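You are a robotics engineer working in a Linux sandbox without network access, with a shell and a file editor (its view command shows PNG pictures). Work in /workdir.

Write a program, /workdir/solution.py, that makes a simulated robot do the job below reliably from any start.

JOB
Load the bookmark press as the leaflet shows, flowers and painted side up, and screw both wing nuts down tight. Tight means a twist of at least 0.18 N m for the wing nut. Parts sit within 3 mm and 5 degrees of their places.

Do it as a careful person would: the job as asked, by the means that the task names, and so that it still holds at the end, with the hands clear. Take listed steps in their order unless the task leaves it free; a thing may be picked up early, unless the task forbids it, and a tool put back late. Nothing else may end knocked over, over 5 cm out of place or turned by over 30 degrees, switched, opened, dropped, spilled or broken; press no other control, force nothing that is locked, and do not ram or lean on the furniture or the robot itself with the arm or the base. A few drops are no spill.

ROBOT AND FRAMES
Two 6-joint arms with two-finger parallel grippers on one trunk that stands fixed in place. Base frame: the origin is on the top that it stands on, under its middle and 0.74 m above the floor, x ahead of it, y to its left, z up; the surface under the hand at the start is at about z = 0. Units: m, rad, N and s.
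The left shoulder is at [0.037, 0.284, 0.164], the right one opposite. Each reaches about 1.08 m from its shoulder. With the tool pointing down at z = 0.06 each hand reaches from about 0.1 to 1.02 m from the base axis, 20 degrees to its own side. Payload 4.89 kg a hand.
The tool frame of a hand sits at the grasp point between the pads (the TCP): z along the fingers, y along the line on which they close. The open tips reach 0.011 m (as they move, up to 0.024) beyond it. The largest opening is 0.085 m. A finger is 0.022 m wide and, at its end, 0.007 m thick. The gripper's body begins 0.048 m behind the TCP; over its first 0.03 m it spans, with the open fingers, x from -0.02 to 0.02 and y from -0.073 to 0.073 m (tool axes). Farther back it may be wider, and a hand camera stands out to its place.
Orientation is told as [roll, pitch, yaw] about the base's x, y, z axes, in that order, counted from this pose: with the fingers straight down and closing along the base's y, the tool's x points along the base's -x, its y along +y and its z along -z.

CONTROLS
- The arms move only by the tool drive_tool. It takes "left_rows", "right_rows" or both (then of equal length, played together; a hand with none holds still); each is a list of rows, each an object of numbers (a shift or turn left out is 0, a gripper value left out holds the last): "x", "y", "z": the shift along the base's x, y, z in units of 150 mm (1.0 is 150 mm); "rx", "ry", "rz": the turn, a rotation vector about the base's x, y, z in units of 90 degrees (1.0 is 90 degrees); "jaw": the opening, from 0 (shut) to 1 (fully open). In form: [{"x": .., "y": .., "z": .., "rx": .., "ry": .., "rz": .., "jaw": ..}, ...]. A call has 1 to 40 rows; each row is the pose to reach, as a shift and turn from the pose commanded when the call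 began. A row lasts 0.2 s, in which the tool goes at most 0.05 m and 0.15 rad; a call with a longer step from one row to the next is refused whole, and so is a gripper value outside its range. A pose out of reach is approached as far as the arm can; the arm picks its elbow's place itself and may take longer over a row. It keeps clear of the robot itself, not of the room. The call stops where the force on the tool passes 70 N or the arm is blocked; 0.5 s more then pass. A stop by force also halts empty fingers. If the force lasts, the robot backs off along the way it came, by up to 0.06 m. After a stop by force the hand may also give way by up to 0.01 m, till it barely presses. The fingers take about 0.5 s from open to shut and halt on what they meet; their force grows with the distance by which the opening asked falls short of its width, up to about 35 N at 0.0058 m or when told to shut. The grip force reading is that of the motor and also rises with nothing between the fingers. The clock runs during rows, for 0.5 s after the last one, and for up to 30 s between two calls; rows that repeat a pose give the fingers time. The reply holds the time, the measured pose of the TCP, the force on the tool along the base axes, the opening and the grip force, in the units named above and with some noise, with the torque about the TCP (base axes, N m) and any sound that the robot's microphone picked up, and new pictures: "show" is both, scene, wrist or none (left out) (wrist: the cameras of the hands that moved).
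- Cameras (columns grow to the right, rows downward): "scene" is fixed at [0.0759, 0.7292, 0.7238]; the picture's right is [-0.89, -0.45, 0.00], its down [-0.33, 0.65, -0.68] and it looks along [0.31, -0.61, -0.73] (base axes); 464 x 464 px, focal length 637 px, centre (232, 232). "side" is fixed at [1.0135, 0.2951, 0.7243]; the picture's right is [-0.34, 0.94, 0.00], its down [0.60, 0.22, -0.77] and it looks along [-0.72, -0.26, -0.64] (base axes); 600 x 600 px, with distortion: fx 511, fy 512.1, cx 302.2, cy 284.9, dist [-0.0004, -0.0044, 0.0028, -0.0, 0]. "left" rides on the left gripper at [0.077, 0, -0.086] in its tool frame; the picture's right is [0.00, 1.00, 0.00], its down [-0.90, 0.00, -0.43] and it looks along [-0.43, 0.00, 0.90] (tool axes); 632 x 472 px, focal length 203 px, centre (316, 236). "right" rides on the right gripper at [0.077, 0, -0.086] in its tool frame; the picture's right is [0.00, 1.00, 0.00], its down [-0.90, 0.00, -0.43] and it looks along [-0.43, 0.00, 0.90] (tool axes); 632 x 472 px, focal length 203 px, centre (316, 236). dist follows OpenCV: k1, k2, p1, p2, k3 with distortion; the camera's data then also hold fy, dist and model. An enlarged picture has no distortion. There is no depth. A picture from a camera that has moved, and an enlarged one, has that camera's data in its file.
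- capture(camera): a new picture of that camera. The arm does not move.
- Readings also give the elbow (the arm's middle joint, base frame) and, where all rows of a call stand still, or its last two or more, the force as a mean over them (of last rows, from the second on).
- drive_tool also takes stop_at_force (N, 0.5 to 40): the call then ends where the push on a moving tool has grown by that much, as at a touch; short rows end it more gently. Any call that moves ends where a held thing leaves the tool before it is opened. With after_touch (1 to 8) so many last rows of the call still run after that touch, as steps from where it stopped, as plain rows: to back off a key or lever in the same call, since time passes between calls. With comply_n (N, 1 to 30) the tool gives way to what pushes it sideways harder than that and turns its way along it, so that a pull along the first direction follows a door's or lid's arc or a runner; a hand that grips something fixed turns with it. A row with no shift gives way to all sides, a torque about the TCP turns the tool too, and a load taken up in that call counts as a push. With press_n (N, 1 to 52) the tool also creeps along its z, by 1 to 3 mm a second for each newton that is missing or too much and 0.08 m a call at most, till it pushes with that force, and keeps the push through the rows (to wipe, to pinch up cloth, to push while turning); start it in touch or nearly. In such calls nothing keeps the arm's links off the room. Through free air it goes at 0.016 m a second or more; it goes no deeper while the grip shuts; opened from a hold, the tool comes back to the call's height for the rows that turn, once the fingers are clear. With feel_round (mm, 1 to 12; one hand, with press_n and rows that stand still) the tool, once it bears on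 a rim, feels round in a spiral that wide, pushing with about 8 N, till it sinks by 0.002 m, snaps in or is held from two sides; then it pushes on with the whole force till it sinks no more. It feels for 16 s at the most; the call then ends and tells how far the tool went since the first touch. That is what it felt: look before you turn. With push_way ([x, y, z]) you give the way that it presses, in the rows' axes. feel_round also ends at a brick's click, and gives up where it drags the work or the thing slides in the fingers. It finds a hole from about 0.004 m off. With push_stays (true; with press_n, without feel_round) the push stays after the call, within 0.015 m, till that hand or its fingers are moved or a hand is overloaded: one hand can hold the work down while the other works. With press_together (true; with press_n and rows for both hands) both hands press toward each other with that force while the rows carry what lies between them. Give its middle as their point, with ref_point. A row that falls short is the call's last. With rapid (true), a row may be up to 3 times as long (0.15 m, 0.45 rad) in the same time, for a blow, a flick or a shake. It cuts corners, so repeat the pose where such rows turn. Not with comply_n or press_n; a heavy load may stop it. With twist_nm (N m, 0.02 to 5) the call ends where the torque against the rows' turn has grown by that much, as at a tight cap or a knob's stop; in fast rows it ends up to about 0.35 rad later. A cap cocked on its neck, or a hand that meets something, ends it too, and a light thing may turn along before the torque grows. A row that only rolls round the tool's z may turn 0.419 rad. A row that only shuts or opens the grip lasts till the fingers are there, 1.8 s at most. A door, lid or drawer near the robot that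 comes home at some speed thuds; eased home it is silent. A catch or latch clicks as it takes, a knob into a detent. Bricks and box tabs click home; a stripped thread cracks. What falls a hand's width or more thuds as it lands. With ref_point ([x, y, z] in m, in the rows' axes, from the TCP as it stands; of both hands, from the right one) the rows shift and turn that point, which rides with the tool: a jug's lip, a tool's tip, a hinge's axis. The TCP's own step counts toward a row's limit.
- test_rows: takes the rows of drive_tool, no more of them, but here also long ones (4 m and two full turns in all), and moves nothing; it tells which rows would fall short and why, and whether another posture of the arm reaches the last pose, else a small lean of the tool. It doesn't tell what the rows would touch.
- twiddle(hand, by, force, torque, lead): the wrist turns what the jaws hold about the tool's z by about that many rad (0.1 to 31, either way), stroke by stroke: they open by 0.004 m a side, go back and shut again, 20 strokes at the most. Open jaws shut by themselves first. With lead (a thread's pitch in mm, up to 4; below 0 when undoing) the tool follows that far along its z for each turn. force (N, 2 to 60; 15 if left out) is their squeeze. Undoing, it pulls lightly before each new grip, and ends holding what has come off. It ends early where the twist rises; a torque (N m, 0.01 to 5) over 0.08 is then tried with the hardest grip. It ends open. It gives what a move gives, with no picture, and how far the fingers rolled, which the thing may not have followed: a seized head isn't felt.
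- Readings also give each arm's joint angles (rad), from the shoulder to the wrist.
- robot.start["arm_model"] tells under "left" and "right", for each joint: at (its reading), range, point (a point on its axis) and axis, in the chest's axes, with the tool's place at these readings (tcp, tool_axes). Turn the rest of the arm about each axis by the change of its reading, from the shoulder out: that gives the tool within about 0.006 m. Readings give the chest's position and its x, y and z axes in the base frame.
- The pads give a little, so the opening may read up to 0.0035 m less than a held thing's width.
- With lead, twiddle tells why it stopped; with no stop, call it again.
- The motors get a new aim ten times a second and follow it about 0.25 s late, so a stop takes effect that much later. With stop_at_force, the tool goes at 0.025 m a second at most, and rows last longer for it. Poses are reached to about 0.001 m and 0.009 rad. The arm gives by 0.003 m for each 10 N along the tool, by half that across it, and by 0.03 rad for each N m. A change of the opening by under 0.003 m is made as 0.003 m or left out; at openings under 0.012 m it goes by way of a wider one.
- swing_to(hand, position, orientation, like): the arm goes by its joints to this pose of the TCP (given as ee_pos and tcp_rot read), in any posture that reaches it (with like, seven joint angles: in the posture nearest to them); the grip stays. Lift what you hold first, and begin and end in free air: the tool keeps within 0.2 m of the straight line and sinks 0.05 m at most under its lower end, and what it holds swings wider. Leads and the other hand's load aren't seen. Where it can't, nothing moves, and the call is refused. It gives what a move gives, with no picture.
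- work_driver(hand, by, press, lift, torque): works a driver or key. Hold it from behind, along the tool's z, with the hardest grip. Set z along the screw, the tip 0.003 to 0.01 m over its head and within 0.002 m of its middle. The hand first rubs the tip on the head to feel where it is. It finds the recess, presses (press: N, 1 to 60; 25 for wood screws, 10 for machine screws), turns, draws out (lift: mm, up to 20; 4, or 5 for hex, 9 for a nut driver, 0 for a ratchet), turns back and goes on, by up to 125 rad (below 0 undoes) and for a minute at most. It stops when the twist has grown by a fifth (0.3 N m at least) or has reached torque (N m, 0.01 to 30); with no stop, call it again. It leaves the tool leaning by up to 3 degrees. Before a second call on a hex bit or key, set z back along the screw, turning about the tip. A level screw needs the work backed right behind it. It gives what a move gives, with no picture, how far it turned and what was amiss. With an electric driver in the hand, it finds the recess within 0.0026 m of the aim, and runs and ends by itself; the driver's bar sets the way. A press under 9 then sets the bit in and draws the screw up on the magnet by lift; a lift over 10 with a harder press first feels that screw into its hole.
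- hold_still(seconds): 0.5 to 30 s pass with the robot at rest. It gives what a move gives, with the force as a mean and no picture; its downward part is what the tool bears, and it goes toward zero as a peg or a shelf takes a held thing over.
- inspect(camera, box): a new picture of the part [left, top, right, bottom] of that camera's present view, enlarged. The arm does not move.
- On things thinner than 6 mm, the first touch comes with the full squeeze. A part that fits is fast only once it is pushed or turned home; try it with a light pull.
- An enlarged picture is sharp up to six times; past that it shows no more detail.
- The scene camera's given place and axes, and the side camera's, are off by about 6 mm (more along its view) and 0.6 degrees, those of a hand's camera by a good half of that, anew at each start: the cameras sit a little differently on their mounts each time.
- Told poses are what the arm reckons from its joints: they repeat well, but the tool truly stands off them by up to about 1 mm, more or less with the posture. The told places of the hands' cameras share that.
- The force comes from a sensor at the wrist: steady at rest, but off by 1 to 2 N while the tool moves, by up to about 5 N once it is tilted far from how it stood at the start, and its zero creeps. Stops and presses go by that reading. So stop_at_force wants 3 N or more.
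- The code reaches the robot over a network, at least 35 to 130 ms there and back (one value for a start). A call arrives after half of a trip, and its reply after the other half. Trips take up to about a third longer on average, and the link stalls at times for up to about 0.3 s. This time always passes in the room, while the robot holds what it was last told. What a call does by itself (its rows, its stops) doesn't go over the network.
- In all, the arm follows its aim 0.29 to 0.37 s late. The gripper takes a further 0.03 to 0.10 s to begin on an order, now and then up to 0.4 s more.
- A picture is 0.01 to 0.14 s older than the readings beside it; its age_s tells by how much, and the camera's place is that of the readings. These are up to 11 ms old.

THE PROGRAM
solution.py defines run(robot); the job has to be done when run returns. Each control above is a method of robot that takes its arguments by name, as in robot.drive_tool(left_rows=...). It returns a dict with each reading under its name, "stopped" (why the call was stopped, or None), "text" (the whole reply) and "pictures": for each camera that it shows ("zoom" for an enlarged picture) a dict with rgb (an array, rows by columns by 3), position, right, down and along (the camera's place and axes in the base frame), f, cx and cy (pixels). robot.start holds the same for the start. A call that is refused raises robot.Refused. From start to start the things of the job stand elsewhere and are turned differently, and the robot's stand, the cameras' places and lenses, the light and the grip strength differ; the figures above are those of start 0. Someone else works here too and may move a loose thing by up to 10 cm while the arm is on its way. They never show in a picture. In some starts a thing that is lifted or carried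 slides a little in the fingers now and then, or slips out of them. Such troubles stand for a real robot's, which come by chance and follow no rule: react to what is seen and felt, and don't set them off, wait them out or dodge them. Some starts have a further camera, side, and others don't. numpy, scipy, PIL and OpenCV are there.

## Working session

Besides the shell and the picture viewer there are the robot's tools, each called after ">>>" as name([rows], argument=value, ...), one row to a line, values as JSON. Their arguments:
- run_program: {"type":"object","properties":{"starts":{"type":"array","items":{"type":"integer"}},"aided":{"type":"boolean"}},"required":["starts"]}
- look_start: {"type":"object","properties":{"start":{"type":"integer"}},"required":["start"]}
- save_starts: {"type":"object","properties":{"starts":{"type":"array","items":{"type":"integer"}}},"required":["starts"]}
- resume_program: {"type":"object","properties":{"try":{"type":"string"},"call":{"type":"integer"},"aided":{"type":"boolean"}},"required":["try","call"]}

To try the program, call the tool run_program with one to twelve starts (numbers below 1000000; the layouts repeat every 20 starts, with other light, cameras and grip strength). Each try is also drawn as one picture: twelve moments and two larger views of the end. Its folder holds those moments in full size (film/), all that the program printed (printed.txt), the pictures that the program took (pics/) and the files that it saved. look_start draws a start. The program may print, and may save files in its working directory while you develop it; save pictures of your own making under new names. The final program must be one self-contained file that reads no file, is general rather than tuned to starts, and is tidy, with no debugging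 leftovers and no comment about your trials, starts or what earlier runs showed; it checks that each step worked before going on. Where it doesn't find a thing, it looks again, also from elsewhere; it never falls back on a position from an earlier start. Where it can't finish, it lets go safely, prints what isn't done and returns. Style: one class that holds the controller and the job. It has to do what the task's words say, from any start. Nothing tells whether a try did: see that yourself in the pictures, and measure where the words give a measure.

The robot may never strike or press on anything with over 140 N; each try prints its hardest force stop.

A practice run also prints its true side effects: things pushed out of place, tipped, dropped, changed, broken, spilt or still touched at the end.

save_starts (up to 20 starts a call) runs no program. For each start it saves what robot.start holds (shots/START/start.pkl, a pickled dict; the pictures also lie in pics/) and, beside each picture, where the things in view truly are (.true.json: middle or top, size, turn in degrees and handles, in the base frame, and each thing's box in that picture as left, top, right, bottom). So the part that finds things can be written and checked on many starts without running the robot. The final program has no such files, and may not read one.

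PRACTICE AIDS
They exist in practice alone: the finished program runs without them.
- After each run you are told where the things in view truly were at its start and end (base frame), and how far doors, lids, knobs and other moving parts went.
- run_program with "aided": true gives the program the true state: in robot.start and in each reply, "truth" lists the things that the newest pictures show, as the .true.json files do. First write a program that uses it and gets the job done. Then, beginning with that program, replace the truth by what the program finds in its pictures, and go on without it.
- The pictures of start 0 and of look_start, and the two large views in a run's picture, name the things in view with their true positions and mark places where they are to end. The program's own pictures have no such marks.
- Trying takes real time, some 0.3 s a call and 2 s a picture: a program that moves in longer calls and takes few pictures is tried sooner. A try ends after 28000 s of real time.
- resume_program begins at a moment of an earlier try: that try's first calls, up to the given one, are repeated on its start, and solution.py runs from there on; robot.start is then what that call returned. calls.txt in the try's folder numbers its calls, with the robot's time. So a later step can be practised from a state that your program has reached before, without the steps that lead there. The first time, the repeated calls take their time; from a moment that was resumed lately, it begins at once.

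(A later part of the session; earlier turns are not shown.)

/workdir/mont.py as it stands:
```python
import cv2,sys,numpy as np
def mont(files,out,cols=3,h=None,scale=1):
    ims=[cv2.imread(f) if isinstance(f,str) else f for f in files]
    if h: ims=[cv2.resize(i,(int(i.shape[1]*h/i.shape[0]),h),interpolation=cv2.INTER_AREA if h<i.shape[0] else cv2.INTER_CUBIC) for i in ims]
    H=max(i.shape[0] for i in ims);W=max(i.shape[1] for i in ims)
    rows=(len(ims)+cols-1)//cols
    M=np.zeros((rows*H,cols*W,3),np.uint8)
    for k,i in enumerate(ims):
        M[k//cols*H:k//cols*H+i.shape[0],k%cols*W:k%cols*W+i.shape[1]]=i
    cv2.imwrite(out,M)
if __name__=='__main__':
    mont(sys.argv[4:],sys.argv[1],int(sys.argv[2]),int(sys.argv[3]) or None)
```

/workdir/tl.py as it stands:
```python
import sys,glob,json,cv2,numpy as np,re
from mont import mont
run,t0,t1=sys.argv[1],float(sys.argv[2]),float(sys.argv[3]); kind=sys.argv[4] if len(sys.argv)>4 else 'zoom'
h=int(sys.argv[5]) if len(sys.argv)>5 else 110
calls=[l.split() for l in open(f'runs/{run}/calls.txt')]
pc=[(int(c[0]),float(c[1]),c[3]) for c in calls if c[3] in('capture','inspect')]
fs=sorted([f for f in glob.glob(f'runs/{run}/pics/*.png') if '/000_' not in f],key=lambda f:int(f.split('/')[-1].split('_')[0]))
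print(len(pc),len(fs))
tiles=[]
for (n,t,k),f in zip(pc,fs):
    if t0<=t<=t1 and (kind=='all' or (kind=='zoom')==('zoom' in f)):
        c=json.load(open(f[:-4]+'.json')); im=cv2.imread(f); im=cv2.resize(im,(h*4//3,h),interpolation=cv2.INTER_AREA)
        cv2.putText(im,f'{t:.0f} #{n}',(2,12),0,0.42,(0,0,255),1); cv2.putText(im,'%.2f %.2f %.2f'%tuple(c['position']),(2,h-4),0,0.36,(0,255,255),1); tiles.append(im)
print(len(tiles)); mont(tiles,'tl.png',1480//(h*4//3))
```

>>> run_program(starts=[930,931,932,933,934,935,936,937,938,939])

```text
start 930: the program ran to its end; ended at 1163 s after 810 calls; force stops 0; side effects: none; picture: runs/085_start930/film.png
truly, at the start (base frame, m): bookmark press base middle [0.354, 0.027, 0.031], turned -56.0 degrees; corrugated card middle [0.316, 0.258, 0.021], turned -11.0 degrees; pansy blotter middle [0.383, -0.304, 0.022], turned 3.0 degrees; corrugated card middle [0.378, -0.22, 0.021], turned 3.0 degrees; daisy blotter middle [0.349, 0.423, 0.022], turned -11.0 degrees; corrugated card middle [0.333, 0.34, 0.021], turned -11.0 degrees; painted press board middle [0.373, -0.136, 0.025], turned 3.0 degrees; wing nut middle [0.266, 0.159, 0.007], turned -109.0 degrees; wing nut middle [0.164, -0.162, 0.007], turned 48.0 degrees; bookmark press leaflet middle [0.612, 0.075, 0.133], turned -89.0 degrees; blotter rest board middle [0.345, -0.222, 0.01], turned -87.0 degrees; brush washer plug middle [0.824, 0.2, 0.06], turned 90.0 degrees; pencil sharpener crank middle [0.937, -0.21, 0.119], turned to -0.0 degrees (shut 0.0, open 360.0); brush washer cord middle [0.863, 0.195, 0.009]; card rest board middle [0.3, 0.347, 0.01], turned -101.0 degrees; bud vase middle [0.85, 0.0, 0.067], turned 0.0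 degrees
truly, at the end (base frame, m): bookmark press base middle [0.357, 0.027, 0.031], turned -57.0 degrees; corrugated card middle [0.357, 0.027, 0.04], turned -57.0 degrees; pansy blotter middle [0.358, 0.027, 0.026], turned -57.0 degrees; corrugated card middle [0.358, 0.028, 0.022], turned -57.0 degrees; daisy blotter middle [0.358, 0.026, 0.035], turned -57.0 degrees; corrugated card middle [0.357, 0.026, 0.031], turned -57.0 degrees; painted press board middle [0.357, 0.027, 0.048], turned -57.0 degrees; wing nut middle [0.315, 0.092, 0.063], turned -47.0 degrees; wing nut middle [0.4, -0.038, 0.063], turned -46.0 degrees
truly, parts that move: pencil sharpener crank turns from 0 (shut) to 360 (open) degrees: -0 at the start, -0 to -0 on the way, -0 at the end
The press is loaded and both wing nuts are tight.

start 931: the program ran to its end; ended at 1161 s after 775 calls; force stops 0; side effects: none; picture: runs/085_start931/film.png
truly, at the start (base frame, m): bookmark press base middle [0.329, -0.005, 0.031], turned -142.0 degrees; corrugated card middle [0.328, 0.192, 0.021], turned -2.0 degrees; pansy blotter middle [0.376, -0.353, 0.022], turned 11.0 degrees; corrugated card middle [0.36, -0.27, 0.021], turned 11.0 degrees; daisy blotter middle [0.335, 0.36, 0.022], turned -2.0 degrees; corrugated card middle [0.332, 0.276, 0.021], turned -2.0 degrees; painted press board middle [0.345, -0.188, 0.025], turned 11.0 degrees; wing nut middle [0.461, 0.115, 0.007], turned -151.0 degrees; wing nut middle [0.231, -0.36, 0.016], turned 126.0 degrees; bookmark press leaflet middle [0.607, 0.0, 0.133], turned -90.0 degrees; brush washer plug middle [0.824, 0.15, 0.06], turned 90.0 degrees; pencil sharpener crank middle [0.937, -0.26, 0.119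], turned to -0.0 degrees (shut 0.0, open 360.0); blotter rest board middle [0.328, -0.276, 0.01], turned -79.0 degrees; pencil sharpener shavings tray middle [0.876, -0.26, 0.021], slid to 0.0 (shut 0.0, open 0.055)
truly, at the end (base frame, m): bookmark press base middle [0.329, -0.004, 0.031], turned -144.0 degrees; corrugated card middle [0.328, -0.003, 0.031], turned 36.0 degrees; pansy blotter middle [0.328, -0.003, 0.026], turned 36.0 degrees; corrugated card middle [0.328, -0.003, 0.022], turned 36.0 degrees; daisy blotter middle [0.328, -0.003, 0.035], turned 36.0 degrees; corrugated card middle [0.328, -0.004, 0.04], turned 36.0 degrees; painted press board middle [0.328, -0.003, 0.048], turned 36.0 degrees; wing nut middle [0.392, 0.042, 0.063], turned -52.0 degrees; wing nut middle [0.265, -0.049, 0.063], turned -53.0 degrees
truly, parts that move: pencil sharpener crank turns from 0 (shut) to 360 (open) degrees: -0 at the start, -0 to -0 on the way, -0 at the end; pencil sharpener shavings tray slides from 0 (shut) to 55 (open) mm: 0 at the start, 0 to 0 on the way, 0 at the end
The press is loaded and both wing nuts are tight.

start 932: the program ran to its end; ended at 1146 s after 839 calls; force stops 0; side effects: none; picture: runs/085_start932/film.png
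truly, at the start (base frame, m): bookmark press base middle [0.363, 0.03, 0.031], turned -86.0 degrees; corrugated card middle [0.347, 0.245, 0.021], turned 12.0 degrees; pansy blotter middle [0.388, -0.319, 0.022], turned 0.0 degrees; corrugated card middle [0.388, -0.235, 0.021], turned 0.0 degrees; daisy blotter middle [0.312, 0.409, 0.022], turned 12.0 degrees; corrugated card middle [0.329, 0.327, 0.021], turned 12.0 degrees; painted press board middle [0.388, -0.151, 0.025], turned 0.0 degrees; wing nut middle [0.256, 0.118, 0.007], turned 113.0 degrees; wing nut middle [0.194, -0.157, 0.007], turned 83.0 degrees; bookmark press leaflet middle [0.609, 0.078, 0.133], turned -89.0 degrees; blotter rest board middle [0.355, -0.235, 0.01], turned -90.0 degrees; bud vase middle [0.85, 0.0, 0.067], turned 0.0 degrees
truly, at the end (base frame, m): bookmark press base middle [0.365, 0.03, 0.031], turned -87.0 degrees; corrugated card middle [0.365, 0.031, 0.031], turned -87.0 degrees; pansy blotter middle [0.366, 0.03, 0.026], turned -87.0 degrees; corrugated card middle [0.365, 0.03, 0.022], turned -87.0 degrees; daisy blotter middle [0.365, 0.03, 0.035], turned -87.0 degrees; corrugated card middle [0.365, 0.03, 0.04], turned -87.0 degrees; painted press board middle [0.365, 0.03, 0.048], turned -87.0 degrees; wing nut middle [0.361, 0.108, 0.063], turned -47.0 degrees; wing nut middle [0.369, -0.048, 0.063], turned -51.0 degrees
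The press is loaded and both wing nuts are tight.

start 933: the program ran to its end; ended at 1814 s after 1304 calls; force stops 0; side effects: none; picture: runs/085_start933/film.png
truly, at the start (base frame, m): bookmark press base middle [0.332, 0.079, 0.031], turned -82.0 degrees; corrugated card middle [0.376, 0.26, 0.021], turned -1.0 degrees; pansy blotter middle [0.363, -0.317, 0.022], turned 20.0 degrees; corrugated card middle [0.334, -0.238, 0.021], turned 20.0 degrees; daisy blotter middle [0.378, 0.428, 0.022], turned -1.0 degrees; corrugated card middle [0.377, 0.344, 0.021], turned -1.0 degrees; painted press board middle [0.306, -0.159, 0.025], turned 20.0 degrees; wing nut middle [0.172, 0.196, 0.007], turned 88.0 degrees; wing nut middle [0.239, -0.349, 0.016], turned 21.0 degrees; bookmark press leaflet middle [0.611, 0.044, 0.133], turned -90.0 degrees; brush washer plug middle [0.824, 0.2, 0.06], turned 90.0 degrees; blotter rest board middle [0.303, -0.249, 0.01], turned -70.0 degrees; card rest board middle [0.344, 0.344, 0.01], turned -91.0 degrees; bud vase middle [0.85, 0.0, 0.067], turned 0.0 degrees; lantern base middle [0.632, -0.36, -0.163], turned -90.0 degrees; pencil sharpener shavings tray middle [0.876, -0.21, 0.021], slid to 0.0 (shut 0.0, open 0.055)
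truly, at the end (base frame, m): bookmark press base middle [0.333, 0.079, 0.031], turned -84.0 degrees; corrugated card middle [0.332, 0.079, 0.031], turned -84.0 degrees; pansy blotter middle [0.332, 0.08, 0.026], turned -84.0 degrees; corrugated card middle [0.332, 0.08, 0.022], turned -84.0 degrees; daisy blotter middle [0.333, 0.079, 0.035], turned -84.0 degrees; corrugated card middle [0.332, 0.08, 0.04], turned -84.0 degrees; painted press board middle [0.332, 0.08, 0.048], turned -84.0 degrees; wing nut middle [0.341, 0.001, 0.063], turned -50.0 degrees; wing nut middle [0.324, 0.157, 0.063], turned -52.0 degrees; card rest board middle [0.344, 0.344, 0.01], turned -91.0 degrees
truly, parts that move: pencil sharpener shavings tray slides from 0 (shut) to 55 (open) mm: 0 at the start, 0 to 0 on the way, 0 at the end; pencil sharpener crank turns from 0 (shut) to 360 (open) degrees: -0 at the start, -0 to -0 on the way, -0 at the end
The press is loaded and both wing nuts are tight.

start 934: the program ran to its end; ended at 1239 s after 856 calls; force stops 0; side effects: none; picture: runs/085_start934/film.png
truly, at the start (base frame, m): bookmark press base middle [0.275, -0.003, 0.031], turned 23.0 degrees; corrugated card middle [0.323, 0.201, 0.021], turned -4.0 degrees; pansy blotter middle [0.329, -0.387, 0.022], turned 5.0 degrees; corrugated card middle [0.321, -0.304, 0.021], turned 5.0 degrees; daisy blotter middle [0.335, 0.369, 0.022], turned -4.0 degrees; corrugated card middle [0.329, 0.285, 0.021], turned -4.0 degrees; painted press board middle [0.314, -0.22, 0.025], turned 5.0 degrees; wing nut middle [0.195, 0.397, 0.016], turned 29.0 degrees; wing nut middle [0.119, -0.14, 0.007], turned 66.0 degrees; bookmark press leaflet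 middle [0.565, -0.002, 0.133], turned -92.0 degrees; brush washer plug middle [0.774, 0.15, 0.06], turned 90.0 degrees; blotter rest board middle [0.289, -0.306, 0.01], turned -85.0 degrees; bud vase middle [0.8, -0.05, 0.067], turned 0.0 degrees; brush washer cord middle [0.813, 0.145, 0.009]; pencil sharpener crank middle [0.887, -0.26, 0.119], turned to -0.0 degrees (shut 0.0, open 360.0)
truly, at the end (base frame, m): bookmark press base middle [0.276, -0.002, 0.031], turned 21.0 degrees; corrugated card middle [0.276, -0.002, 0.031], turned 20.0 degrees; pansy blotter middle [0.275, -0.002, 0.026], turned 20.0 degrees; corrugated card middle [0.275, -0.002, 0.022], turned 20.0 degrees; daisy blotter middle [0.275, -0.002, 0.035], turned 21.0 degrees; corrugated card middle [0.275, -0.002, 0.04], turned 20.0 degrees; painted press board middle [0.275, -0.001, 0.048], turned 21.0 degrees; wing nut middle [0.349, 0.026, 0.063], turned -49.0 degrees; wing nut middle [0.203, -0.029, 0.063], turned 131.0 degrees
truly, parts that move: pencil sharpener crank turns from 0 (shut) to 360 (open) degrees: -0 at the start, -0 to -0 on the way, -0 at the end
The press is loaded and both wing nuts are tight.

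start 935: the program ran to its end; ended at 1147 s after 796 calls; force stops 0; side effects: none; picture: runs/085_start935/film.png
truly, at the start (base frame, m): bookmark press base middle [0.273, 0.019, 0.031], turned 37.0 degrees; corrugated card middle [0.371, 0.247, 0.021], turned 2.0 degrees; pansy blotter middle [0.368, -0.319, 0.022], turned 4.0 degrees; corrugated card middle [0.362, -0.235, 0.021], turned 4.0 degrees; daisy blotter middle [0.365, 0.415, 0.022], turned 2.0 degrees; corrugated card middle [0.368, 0.331, 0.021], turned 2.0 degrees; painted press board middle [0.357, -0.152, 0.025], turned 4.0 degrees; wing nut middle [0.423, 0.473, 0.007], turned -22.0 degrees; wing nut middle [0.213, -0.34, 0.016], turned -10.0 degrees; bookmark press leaflet middle [0.597, 0.019, 0.133], turned -91.0 degrees; brush washer plug middle [0.824, 0.2, 0.06], turned 90.0 degrees; card rest board middle [0.335, 0.33, 0.01], turned -88.0 degrees; bud vase middle [0.85, 0.0, 0.067], turned 0.0 degrees
truly, at the end (base frame, m): bookmark press base middle [0.273, 0.02, 0.031], turned 35.0 degrees; corrugated card middle [0.272, 0.019, 0.031], turned 36.0 degrees; pansy blotter middle [0.272, 0.02, 0.026], turned 36.0 degrees; corrugated card middle [0.272, 0.02, 0.022], turned 35.0 degrees; daisy blotter middle [0.272, 0.02, 0.035], turned 35.0 degrees; corrugated card middle [0.273, 0.02, 0.04], turned 35.0 degrees; painted press board middle [0.272, 0.02, 0.048], turned 36.0 degrees; wing nut middle [0.336, 0.065, 0.063], turned 130.0 degrees; wing nut middle [0.209, -0.025, 0.063], turned -42.0 degrees; card rest board middle [0.335, 0.33, 0.01], turned -88.0 degrees
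The press is loaded and both wing nuts are tight.

start 936: the program ran to its end; ended at 1250 s after 1000 calls; force stops 0; side effects: none; picture: runs/085_start936/film.png
truly, at the start (base frame, m): bookmark press base middle [0.294, 0.111, 0.031], turned 143.0 degrees; corrugated card middle [0.305, 0.299, 0.021], turned -4.0 degrees; pansy blotter middle [0.324, -0.263, 0.022], turned 14.0 degrees; corrugated card middle [0.305, -0.181, 0.021], turned 14.0 degrees; daisy blotter middle [0.318, 0.467, 0.022], turned -4.0 degrees; corrugated card middle [0.311, 0.383, 0.021], turned -4.0 degrees; painted press board middle [0.285, -0.1, 0.025], turned 14.0 degrees; wing nut middle [0.168, 0.342, 0.016], turned -74.0 degrees; wing nut middle [0.111, -0.112, 0.016], turned -52.0 degrees; brush washer plug middle [0.774, 0.25, 0.06], turned 90.0 degrees; pencil sharpener crank middle [0.887, -0.16, 0.119], turned to -0.0 degrees (shut 0.0, open 360.0); pencil sharpener shavings tray middle [0.826, -0.16, 0.021], slid to 0.0 (shut 0.0, open 0.055); paint palette middle [0.85, 0.48, 0.006], turned 12.0 degrees; brush washer cord middle [0.813, 0.245, 0.009]; brush washer bowl middle [0.91, 0.252, 0.083], turned 90.0 degrees; bookmark press leaflet middle [0.567, 0.098, 0.133], turned -91.0 degrees
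truly, at the end (base frame, m): bookmark press base middle [0.298, 0.111, 0.031], turned 141.0 degrees; corrugated card middle [0.298, 0.111, 0.04], turned -39.0 degrees; pansy blotter middle [0.297, 0.111, 0.026], turned -39.0 degrees; corrugated card middle [0.297, 0.111, 0.022], turned -39.0 degrees; daisy blotter middle [0.298, 0.111, 0.035], turned -39.0 degrees; corrugated card middle [0.298, 0.111, 0.031], turned -39.0 degrees; painted press board middle [0.297, 0.111, 0.048], turned -39.0 degrees; wing nut middle [0.237, 0.16, 0.063], turned -45.0 degrees; wing nut middle [0.358, 0.062, 0.063], turned -53.0 degrees
truly, parts that move: pencil sharpener crank turns from 0 (shut) to 360 (open) degrees: -0 at the start, -0 to -0 on the way, -0 at the end; pencil sharpener shavings tray slides from 0 (shut) to 55 (open) mm: 0 at the start, 0 to 0 on the way, 0 at the end; brush washer scrub mat turns from 0 (shut) to 360 (open) degrees: -0 at the start, -0 to -0 on the way, -0 at the end
The press is loaded and both wing nuts are tight.

start 937: the program ran to its end; ended at 1107 s after 779 calls; force stops 0; side effects: none; picture: runs/085_start937/film.png
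truly, at the start (base frame, m): bookmark press base middle [0.355, 0.067, 0.031], turned -75.0 degrees; corrugated card middle [0.349, 0.272, 0.021], turned 3.0 degrees; pansy blotter middle [0.323, -0.308, 0.022], turned -4.0 degrees; corrugated card middle [0.329, -0.224, 0.021], turned -4.0 degrees; daisy blotter middle [0.34, 0.44, 0.022], turned 3.0 degrees; corrugated card middle [0.345, 0.356, 0.021], turned 3.0 degrees; painted press board middle [0.335, -0.14, 0.025], turned -4.0 degrees; wing nut middle [0.246, 0.078, 0.007], turned 12.0 degrees; wing nut middle [0.164, -0.041, 0.007], turned 6.0 degrees; bookmark press leaflet middle [0.609, 0.025, 0.133], turned -91.0 degrees; blotter rest board middle [0.296, -0.222, 0.01], turned -94.0 degrees; card rest board middle [0.312, 0.354, 0.01], turned -87.0 degrees; bud vase middle [0.85, 0.0, 0.067], turned 0.0 degrees
truly, at the end (base frame, m): bookmark press base middle [0.357, 0.066, 0.031], turned -76.0 degrees; corrugated card middle [0.356, 0.066, 0.04], turned -76.0 degrees; pansy blotter middle [0.357, 0.066, 0.026], turned -76.0 degrees; corrugated card middle [0.357, 0.065, 0.022], turned -77.0 degrees; daisy blotter middle [0.356, 0.066, 0.035], turned -76.0 degrees; corrugated card middle [0.357, 0.065, 0.031], turned -76.0 degrees; painted press board middle [0.356, 0.067, 0.048], turned -76.0 degrees; wing nut middle [0.375, -0.01, 0.063], turned 138.0 degrees; wing nut middle [0.339, 0.142, 0.063], turned -50.0 degrees
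The press is loaded and both wing nuts are tight.

start 938: the program ran to its end; ended at 1291 s after 883 calls; force stops 0; side effects: none; picture: runs/085_start938/film.png
truly, at the start (base frame, m): bookmark press base middle [0.317, 0.001, 0.031], turned 125.0 degrees; corrugated card middle [0.309, 0.182, 0.021], turned 5.0 degrees; pansy blotter middle [0.338, -0.369, 0.022], turned 0.0 degrees; corrugated card middle [0.338, -0.285, 0.021], turned 0.0 degrees; daisy blotter middle [0.293, 0.349, 0.022], turned 5.0 degrees; corrugated card middle [0.301, 0.265, 0.021], turned 5.0 degrees; painted press board middle [0.338, -0.201, 0.025], turned 0.0 degrees; wing nut middle [0.115, -0.17, 0.007], turned 121.0 degrees; bookmark press leaflet middle [0.565, -0.04, 0.133], turned -91.0 degrees; brush washer plug middle [0.774, 0.15, 0.06], turned 90.0 degrees; blotter rest board middle [0.305, -0.285, 0.01], turned -90.0 degrees; bud vase middle [0.8, -0.05, 0.067], turned 0.0 degrees; brush washer cord middle [0.813, 0.145, 0.009]; paint tube middle [0.89, -0.06, 0.064], turned 90.0 degrees; brush washer bowl middle [0.91, 0.152, 0.083], turned 90.0 degrees; brush washer scrub mat middle [0.91, 0.15, 0.057], turned to -0.0 degrees (shut 0.0, open 360.0)
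truly, at the end (base frame, m): bookmark press base middle [0.32, 0.001, 0.031], turned 124.0 degrees; corrugated card middle [0.32, 0.001, 0.031], turned -56.0 degrees; pansy blotter middle [0.321, 0.001, 0.026], turned -56.0 degrees; corrugated card middle [0.32, 0.001, 0.022], turned -56.0 degrees; daisy blotter middle [0.32, 0.001, 0.035], turned -56.0 degrees; corrugated card middle [0.32, 0.001, 0.04], turned -56.0 degrees; painted press board middle [0.321, 0.001, 0.048], turned -56.0 degrees; wing nut middle [0.277, 0.066, 0.063], turned 137.0 degrees; wing nut middle [0.364, -0.063, 0.063], turned -50.0 degrees
truly, parts that move: brush washer scrub mat turns from 0 (shut) to 360 (open) degrees: -0 at the start, -0 to -0 on the way, -0 at the end; mailer right inner wall turns from 90 (shut) to 0 (open) degrees: 0 at the start, 0 to 0 on the way, 0 at the end
The press is loaded and both wing nuts are tight.

start 939: the program ran to its end; ended at 1053 s after 742 calls; force stops 0; side effects: none; picture: runs/085_start939/film.png
truly, at the start (base frame, m): bookmark press base middle [0.339, -0.045, 0.031], turned -64.0 degrees; corrugated card middle [0.374, 0.168, 0.021], turned 1.0 degrees; pansy blotter middle [0.384, -0.43, 0.022], turned -1.0 degrees; corrugated card middle [0.385, -0.346, 0.021], turned -1.0 degrees; daisy blotter middle [0.372, 0.336, 0.022], turned 1.0 degrees; corrugated card middle [0.373, 0.252, 0.021], turned 1.0 degrees; painted press board middle [0.386, -0.262, 0.025], turned -1.0 degrees; wing nut middle [0.181, 0.081, 0.007], turned 163.0 degrees; wing nut middle [0.374, -0.514, 0.007], turned 86.0 degrees; bookmark press leaflet middle [0.609, -0.011, 0.133], turned -91.0 degrees; blotter rest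 board middle [0.352, -0.346, 0.01], turned -91.0 degrees; bud vase middle [0.85, -0.1, 0.067], turned 0.0 degrees; card rest board middle [0.34, 0.252, 0.01], turned -89.0 degrees
truly, at the end (base frame, m): bookmark press base middle [0.338, -0.045, 0.031], turned -64.0 degrees; corrugated card middle [0.337, -0.045, 0.031], turned -64.0 degrees; pansy blotter middle [0.338, -0.045, 0.026], turned -64.0 degrees; corrugated card middle [0.338, -0.044, 0.022], turned -64.0 degrees; daisy blotter middle [0.338, -0.044, 0.035], turned -64.0 degrees; corrugated card middle [0.338, -0.045, 0.04], turned -65.0 degrees; painted press board middle [0.337, -0.044, 0.048], turned -64.0 degrees; wing nut middle [0.304, 0.025, 0.063], turned 133.0 degrees; wing nut middle [0.372, -0.115, 0.063], turned 137.0 degrees; blotter rest board middle [0.352, -0.346, 0.01], turned -91.0 degrees
The press is loaded and both wing nuts are tight.
```

```bash
cd /workdir && cat faces.py | head -40 && python3 faces.py f85.png 085_start930:0.357,0.027,-57 085_start931:0.328,-0.003,36 085_start932:0.365,0.03,-87 085_start933:0.332,0.08,-84 085_start934:0.275,-0.002,20 085_start935:0.272,0.02,35 085_start936:0.298,0.111,-39 085_start937:0.356,0.066,-76 085_start938:0.32,0.001,-56 085_start939:0.338,-0.045,-64
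```

```text
import sys,glob,json,cv2,numpy as np,re
from mont import mont
# usage: faces.py out run:x,y,yaw ...
tiles=[]
for a in sys.argv[2:]:
    run,rest=a.split(':'); x,y,yaw=map(float,rest.split(',')); yaw=np.radians(yaw)
    u,v=np.meshgrid(np.linspace(-0.115,0.115,300),np.linspace(0.045,-0.045,117))
    best={}
    for f in sorted(glob.glob(f'runs/{run}/pics/*.png'),key=lambda f:int(f.split('/')[-1].split('_')[0])):
        if not re.search(r'_(left|right)\.png',f): continue
        try: c=json.load(open(f[:-4]+'.json'))
        except: continue
        c=c.get('camera',c) if isinstance(c.get('camera'),dict) else c
        im=None
        for name,z in (('pansy',0.029),('daisy',0.038),('paint',0.054)):
            P=np.stack([x+u*np.cos(yaw)-v*np.sin(yaw),y+u*np.sin(yaw)+v*np.cos(yaw),z+0*u],-1)-c['position']
            d=P@c['along']
            if d.min()<0.05 or d.mean()>0.4: continue
            px=(P@c['right']/d*c['f']+c['cx']).astype('f4'); py=(P@c['down']/d*c['f']+c['cy']).astype('f4')
            if px.min()<0 or px.max()>632 or py.min()<0 or py.max()>472: continue
            if im is None: im=cv2.imread(f)
            t=cv2.remap(im,px,py,cv2.INTER_LINEAR); h=cv2.cvtColor(t,cv2.COLOR_BGR2HSV)[25:92,30:270].astype(int)
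            H,S,V=h[...,0],h[...,1],h[...,2]
            s={'pansy':np.mean((H>120)&(H<155)&(S>70)&(V>30)),'daisy':np.mean((H>19)&(H<32)&(S>170)&(V>90)),'paint':np.mean((H>75)&(H<100)&(S>70))}[name]
            if s>{'pansy':0.05,'daisy':0.04,'paint':0.35}[name]: best[name]=(t,f.split('/')[-1])
    for name in ('pansy','daisy','paint'):
        t,f=best.get(name,(np.zeros((117,300,3),np.uint8),'none')); t=t.copy()
        cv2.putText(t,run[-3:]+' '+f[:-4],(2,12),0,0.4,(0,0,255),1); tiles.append(t)
mont(tiles,sys.argv[1],3)
```

View /workdir/f85.png

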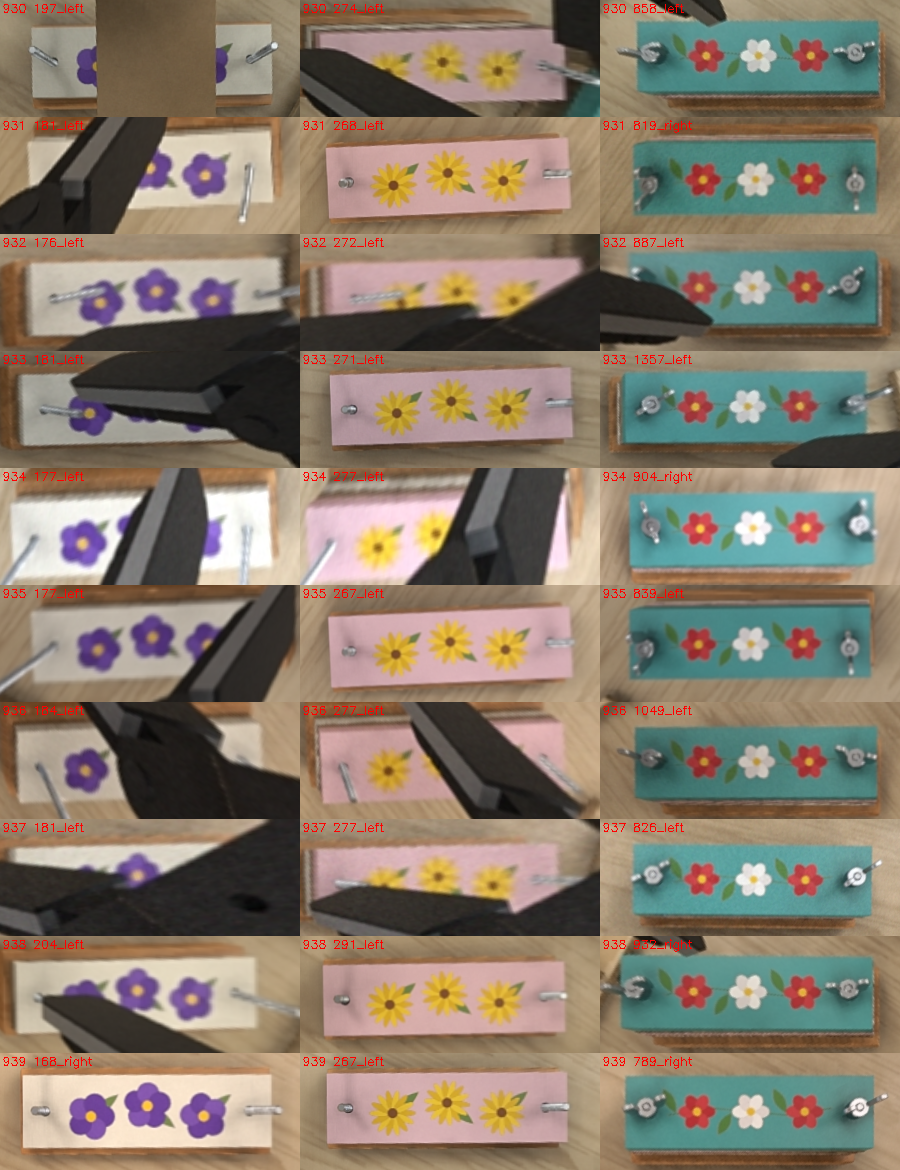

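```bash
cd /workdir && python3 tl.py 085_start933 440 1500 zoom 92 && cp tl.png tl933.png && python3 tl.py 085_start936 440 1000 zoom 92 && cp tl.png tl936.png; for s in 930 931 932 933 934 935 936 937 938 939; do echo $s $(grep -ci "slip\|thud\|left the" runs/085_start$s/calls.txt) $(grep -c capture runs/085_start$s/calls.txt) $(grep -c inspect runs/085_start$s/calls.txt); done
```

```text
376 376
89
226 226
31
930 0 114 92
931 0 108 88
932 0 123 97
933 0 213 163
934 0 113 91
935 0 118 90
936 0 126 100
937 0 110 88
938 0 125 96
939 0 104 86
```

View /workdir/tl933.png

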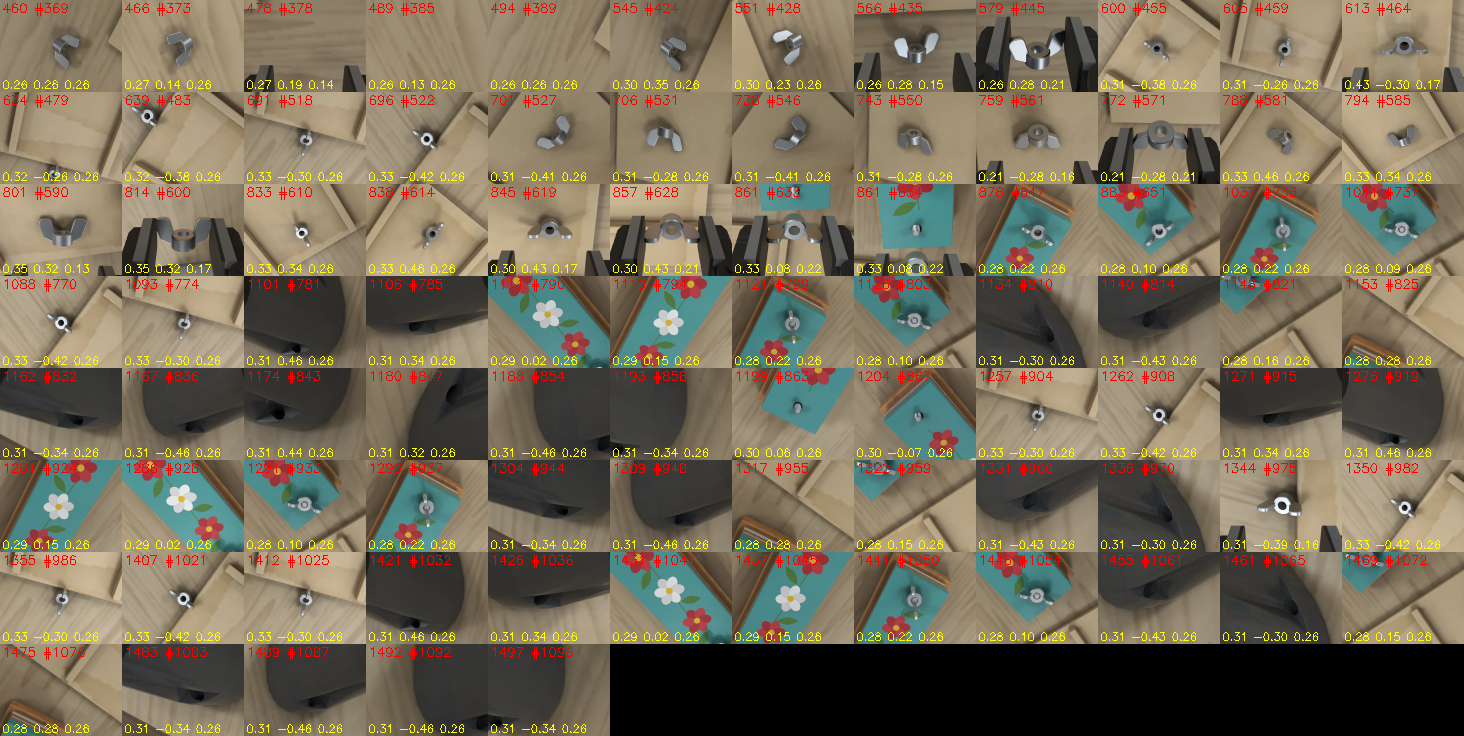

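View /workdir/tl936.png

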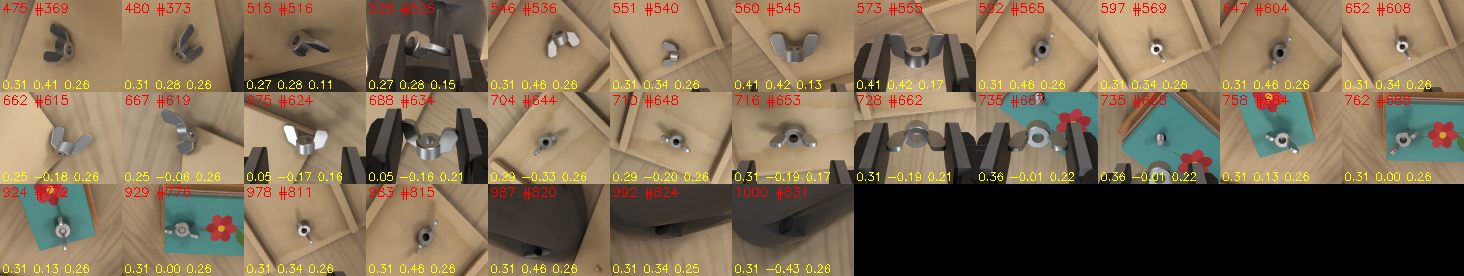

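```bash
cd /workdir; cat rp.py | head -50; sed -n 283,412p core.py; sed -n '/    def view(self/,/    def tints/p' core.py; sed -n '/    def look_twice/,/    def find_on_rails/p' core.py; sed -n '/    def see_board/,/    def bolt(/p' core.py
```

```text
"""offline replay of the survey of a run"""
import json,glob,sys
from fake import *
def pic(f):
    p=json.load(open(f[:-4]+'.json')); p['rgb']=cv2.imread(f)[...,::-1].copy(); return p
def surveys(run):
    b=BookmarkPress(Fake(0)); b.now=dict(b.now); S={}
    for hand in SIDE:
        S[hand]=[]
        for f in sorted(glob.glob(f'runs/{run}/pics/*_{hand}.png'),key=lambda f:int(f.split('/')[-1].split('_')[0]))[1:8]:
            p=pic(f); tool=told_pose(p)@inv(b.mount[hand])
            b.now[hand+'_ee_pos']=tool[:3,3]; b.now[hand+'_tcp_rot']=Rotation.from_matrix(tool[:3,:3]@DOWN).as_euler('xyz'); b.now[hand+'_grip_width']=0.085
            S[hand].append(b.view(hand,p))
    return b,S
def br(x): return None if x is None else ((x[:3,3]*1000).round().astype(int).tolist(),round(heading(x)/DEG),round(tilt(x)/DEG))
if __name__=='__main__':
    b,S=surveys(sys.argv[1])
    for hand,views in S.items():
        table = grid(np.arange(0.14, 0.46, 0.01), SIDE[hand] * np.arange(-0.1, 0.45, 0.01))
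        b.wood[hand] = np.median(np.vstack([b.tints(view, table) for view in views[:4]]), 0)
    print(b.wood)
    border = grid(np.linspace(-0.088, 0.088, 23), (-0.022, 0.022))
    for kind,p in (('card',level(0.337,0.252,0.023,-7*DEG)),('card',level(0.348,0.335,0.023,-7*DEG)),('daisy blotter',level(0.358,0.419,0.024,-7*DEG))):
        for v in S['left']:
            q,s=fit([v],b.shapes[kind],p,STEADY,0.012); t=b.tints(v,apply(q,border))
            print(kind,br(q),round(float(s),2),len(t),np.median(t,0).round(3) if len(t) else None,b.coloured(v,kind,apply(q,border)))
def told_pose(picture):
    axes = np.column_stack([picture[key] for key in ("right", "down", "along")])
    return frame(picture["position"], Rotation.from_matrix(axes).as_matrix())


def project(view, points):
    seen = apply(inv(view["camera"]), points)
    return view["centre"] + view["f"] * seen[..., :2] / np.maximum(seen[..., 2:], 1e-4)


def in_sight(view, points):
    pixels = project(view, points)
    inside = np.all((pixels > 2) & (pixels < np.array(view["image"].shape[1::-1]) - 3), 1)
    return inside & ~hidden(view["camera"][:3, 3], points, view["solids"])


def sample(image, pixels):
    return cv2.remap(image, pixels.astype(np.float32), None, cv2.INTER_LINEAR, borderMode=cv2.BORDER_REPLICATE)


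def chroma(colours):
    logs = np.log(colours + 4)
    return logs[..., ::2] - logs[..., 1:2]


def top_view(view, middle, half, cell):
    """The picture redrawn on a level square (columns along x, rows along y), where it is valid, and its points."""
    steps = np.arange(-half, half + cell / 2, cell)
    points = np.stack(np.broadcast_arrays(middle[0] + steps[None], middle[1] + steps[:, None], middle[2]), -1)
    blur = int(cell * view["f"] / norm(view["camera"][:3, 3] - middle)) | 1
    image = sample(cv2.blur(view["image"], (blur, blur)), project(view, points))
    coarse = points[::3, ::3]
    valid = in_sight(view, coarse.reshape(-1, 3)).reshape(coarse.shape[:2]).astype(np.uint8)
    valid = cv2.resize(valid, image.shape[1::-1], interpolation=cv2.INTER_NEAREST)
    return image, cv2.erode(valid, np.ones((3, 3))) > 0, points


def search(view, shape, guesses, radius, cell):
    """Slide guessed poses, all at one place, over the picture; yield the best matches first."""
    middle, eye = guesses[0][:3, 3], view["camera"][:3, 3]
    span, rim = int(radius / cell), int(1.15 * norm(shape["edges"][:, 0], axis=1).max() / cell) + 8
    image, valid, _ = top_view(view, middle, (span + rim) * cell, cell)
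    image = np.log(cv2.GaussianBlur(image, (0, 0), 0.7) + 12)
    dx, dy = (cv2.Sobel(image, cv2.CV_32F, *order, scale=1 / 8) for order in ((1, 0), (0, 1)))
    slope = [norm(dx * float(np.cos(a)) + dy * float(np.sin(a)), axis=2) for a in np.arange(8) * np.pi / 8]
    contrast = [(slope[k] - slope[k - 4]) / (slope[k] + slope[k - 4] + 0.04) for k in range(8)]
    contrast = [np.where(valid, cv2.dilate(c, np.ones((2, 2))), np.float32(0.1)) for c in contrast]

    def cells(points):
        return (eye + (points - eye) * (middle[2] - eye[2]) / (points[:, 2:] - eye[2]) - middle)[:, :2] / cell

    matches, size = [], 2 * span + 1
    for guess in guesses:
        points, tangents = outline(shape, guess, eye)
        along = cells(points + 1e-4 * tangents) - cells(points)
        ways = np.round(np.arctan2(along[:, 0], -along[:, 1]) * 8 / np.pi).astype(int) % 8
        total = np.zeros((size, size), np.float32)
        for (i, j), way in zip(np.clip(np.round(cells(points) + 0.5).astype(int) + rim, 0, 2 * rim), ways):
            total += contrast[way][j:j + size, i:i + size]
        peaks = (total == cv2.dilate(total, np.ones((9, 9)))) & (total > max(0.2 * len(points), 0.5 * total.max()))
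        matches += [(total[j, i] / len(points), shifted(guess, [(i - span) * cell, (j - span) * cell, 0]))
                    for j, i in zip(*np.nonzero(peaks))]
    given = []
    for _, pose in sorted(matches, key=lambda match: -match[0])[:400]:
        if all(norm(pose[:3, 3] - old[:3, 3]) > 6 * cell or np.sum(pose[:3, :3] * old[:3, :3]) < 2.9 for old in given):
            given.append(pose)
            # A sloping shape looks turned when it is seen at another place than the guesses'.
            skew = np.cross(pose[:3, 3] - middle, pose[:3, 0])[2] * pose[2, 0] / (eye[2] - middle[2])
            yield frame(pose[:3, 3], rot(UP * skew) @ pose[:3, :3])


def edge_offsets(view, points, tangents, reach):
    """For each edge point: how far off the picture's edge lies, its strength, in which direction, within what reach."""
    pixels = project(view, points)
    along = project(view, points + 1e-4 * tangents) - pixels
    along /= norm(along, axis=1, keepdims=True) + 1e-12
    across = along[:, ::-1] * [-1, 1]
    way = np.stack([np.sum((project(view, points + 1e-4 * axis) - pixels) * across, 1) for axis in np.eye(3)], 1) / 1e-4
    scale = norm(way, axis=1) + 1e-9
    limit = np.maximum(reach * scale, 1.2)[:, None]
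    steps = np.arange(-np.ceil(limit.max()) - 1.5, np.ceil(limit.max()) + 1.6, 0.5)
    profile = sum(sample(view["image"], (pixels + k * along)[:, None] + steps[:, None] * across[:, None])
                  for k in (-1, 0, 1)) / 3
    slope, steps = norm(profile[:, 2:] - profile[:, :-2], axis=2), steps[2:-2]
    before, here, after = slope[:, :-2], slope[:, 1:-1], slope[:, 2:]
    strength = here / (here + 0.025 * (profile.mean((1, 2))[:, None] + 40))
    strength *= (here >= before) & (here > after) & (np.abs(steps) <= limit)
    best = np.arange(len(points)), (strength ** 2 * np.exp(-(steps / limit) ** 2)).argmax(1)
    fraction = 0.25 * (after - before)[best] / ((2 * here - before - after)[best] + 1e-9)
    offset = steps[best[1]] + np.clip(fraction, -0.25, 0.25)
    return offset / scale, strength[best], way / scale[:, None], limit[:, 0] / scale


def fit(views, shape, guess, freedom, reach=0.003):
    """Pull a shape onto the pictures' edges, moving about as much as freedom allows in its own six axes.

    Returns the pose and how well the edges bear it out, from 0 to 1.
    """
    pose, prior = guess, np.kron(np.eye(2), guess[:3, :3].T) / np.array(freedom)[:, None]
    for reach in np.geomspace(reach, 0.0004, 7):
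        rows = [prior]
        wanted = [prior @ np.r_[guess[:3, 3] - pose[:3, 3], unrot(guess[:3, :3] @ pose[:3, :3].T)]]
        support, share = [], 0
        for view in views:
            points, tangents = outline(shape, pose, view["camera"][:3, 3])
            seen = in_sight(view, points)
            if seen.sum() < 8:
                continue
            offset, strength, way, limit = edge_offsets(view, points[seen], tangents[seen], reach)
            weight = strength / np.hypot(limit, 3 * offset)
            rows.append(np.c_[way, np.cross(points[seen] - pose[:3, 3], way)] * weight[:, None])
            wanted.append(offset * weight)
            support.append(strength * np.exp(-(1.5 * offset / limit) ** 2))
            share = max(share, seen.mean())
        if not support:
            return guess, 0.0
        change = np.linalg.lstsq(np.vstack(rows), np.concatenate(wanted), rcond=None)[0]
        pose = frame(pose[:3, 3] + change[:3], rot(change[3:]) @ pose[:3, :3])
    return pose, np.concatenate(support).mean() * min(1, share / 0.4)


def distinct(sheets):
    """Of (pose, support) pairs, the best one for each sheet."""
    kept = []
    for pose, support in sorted(sheets, key=lambda sheet: -sheet[1]):
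        if all(np.any(np.abs(apply(inv(old), pose[:3, 3]))[:2] > (0.15, 0.04)) for old, _ in kept):
            kept.append((pose, support))
    return kept


    def view(self, hand, picture):
        image, centre = picture["rgb"].astype(np.float32), np.array([picture["cx"], picture["cy"]]) - 0.5
        f = picture["f"]
        if picture.get("dist") is not None:
            lens, ideal = (np.array([[f, 0, centre[0]], [0, fy, centre[1]], [0, 0, 1]]) for fy in (picture["fy"], f))
            image = cv2.undistort(image, lens, np.array(picture["dist"], float), None, ideal)
        gripper = solids_at(gripper_shape(self.opening(hand)), self.pose(hand))
        return {"hand": hand, "image": cv2.GaussianBlur(image, (0, 0), 0.6), "f": f, "centre": centre,
                "camera": self.pose(hand) @ self.mount[hand], "solids": gripper + self.stand}

    def look(self, hand):
        return self.view(hand, self.call("capture", camera=hand)["pictures"][hand])

    def magnify(self, view, point, size):
        """An enlarged picture of about this size (m) round a point."""
        whole = np.array(view["image"].shape[1::-1])
        pixels = np.ptp(project(view, point + size / 2 * np.r_[np.eye(3), -np.eye(3)]), axis=0).max()
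        half = whole / 2 * np.clip(pixels / whole[1], 1 / 6, 0.9)
        middle = np.clip(project(view, point), half + 1, whole - half - 1)
        reply = self.call("inspect", camera=view["hand"], box=np.r_[middle - half, middle + half].astype(int).tolist())
        zoom = self.view(view["hand"], reply["pictures"]["zoom"])
        return dict(zoom, image=cv2.GaussianBlur(zoom["image"], (0, 0), 0.8), solids=view["solids"])

    def survey(self, hand, stations):
        self.choose(hand)
        self.grip(hand, 0.085)
        views = []
        for x, y, z, yaw in stations:
            self.travel_near(hand, tool_at([x, y * SIDE[hand], z], yaw * DEG * SIDE[hand]))
            views.append(self.look(hand))
        return views

    def tints(self, view, points):
    def look_twice(self, place):
        """Yield two views of a place, from either side of it."""
        hand = self.choose(self.hands_for(place)[0])
        self.grip(hand, 0.085)
        y = np.clip(place[1], -0.4, 0.4)
        x = np.clip(place[0], np.interp(abs(y), (0.15, 0.3), (0.29, 0.35)), self.leaflet[0, 3] - 0.06)
        for yaw in sorted((-55 * DEG, 55 * DEG), key=lambda yaw: abs(yaw - lean_and_yaw(self.pose(hand))[1])):
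            self.travel_near(hand, tool_at([x, y, 0.17], yaw))
            yield self.look(hand)

    def find_on_rails(self, hand, views, depth_errors):
    def see_board(self, views, place):
        """Find the rest board at this place anew, as it may have shifted."""
        shape = self.shapes["rest board"]
        for hand, board in self.boards.items():
            if np.abs(apply(inv(board), place)).max() < 0.17:
                guesses = [board @ level(0, 0, 0, yaw * DEG) for yaw in range(-8, 9, 2)]
                starts = [board, *itertools.islice(search(views[0], shape, guesses, 0.03, 0.002), 3)]
                pose, support = max((fit(views, shape, start, FLAT) for start in starts), key=lambda result: result[1])
                self.boards[hand] = pose if support > 0.4 else board

    def bolt(self, end):
```

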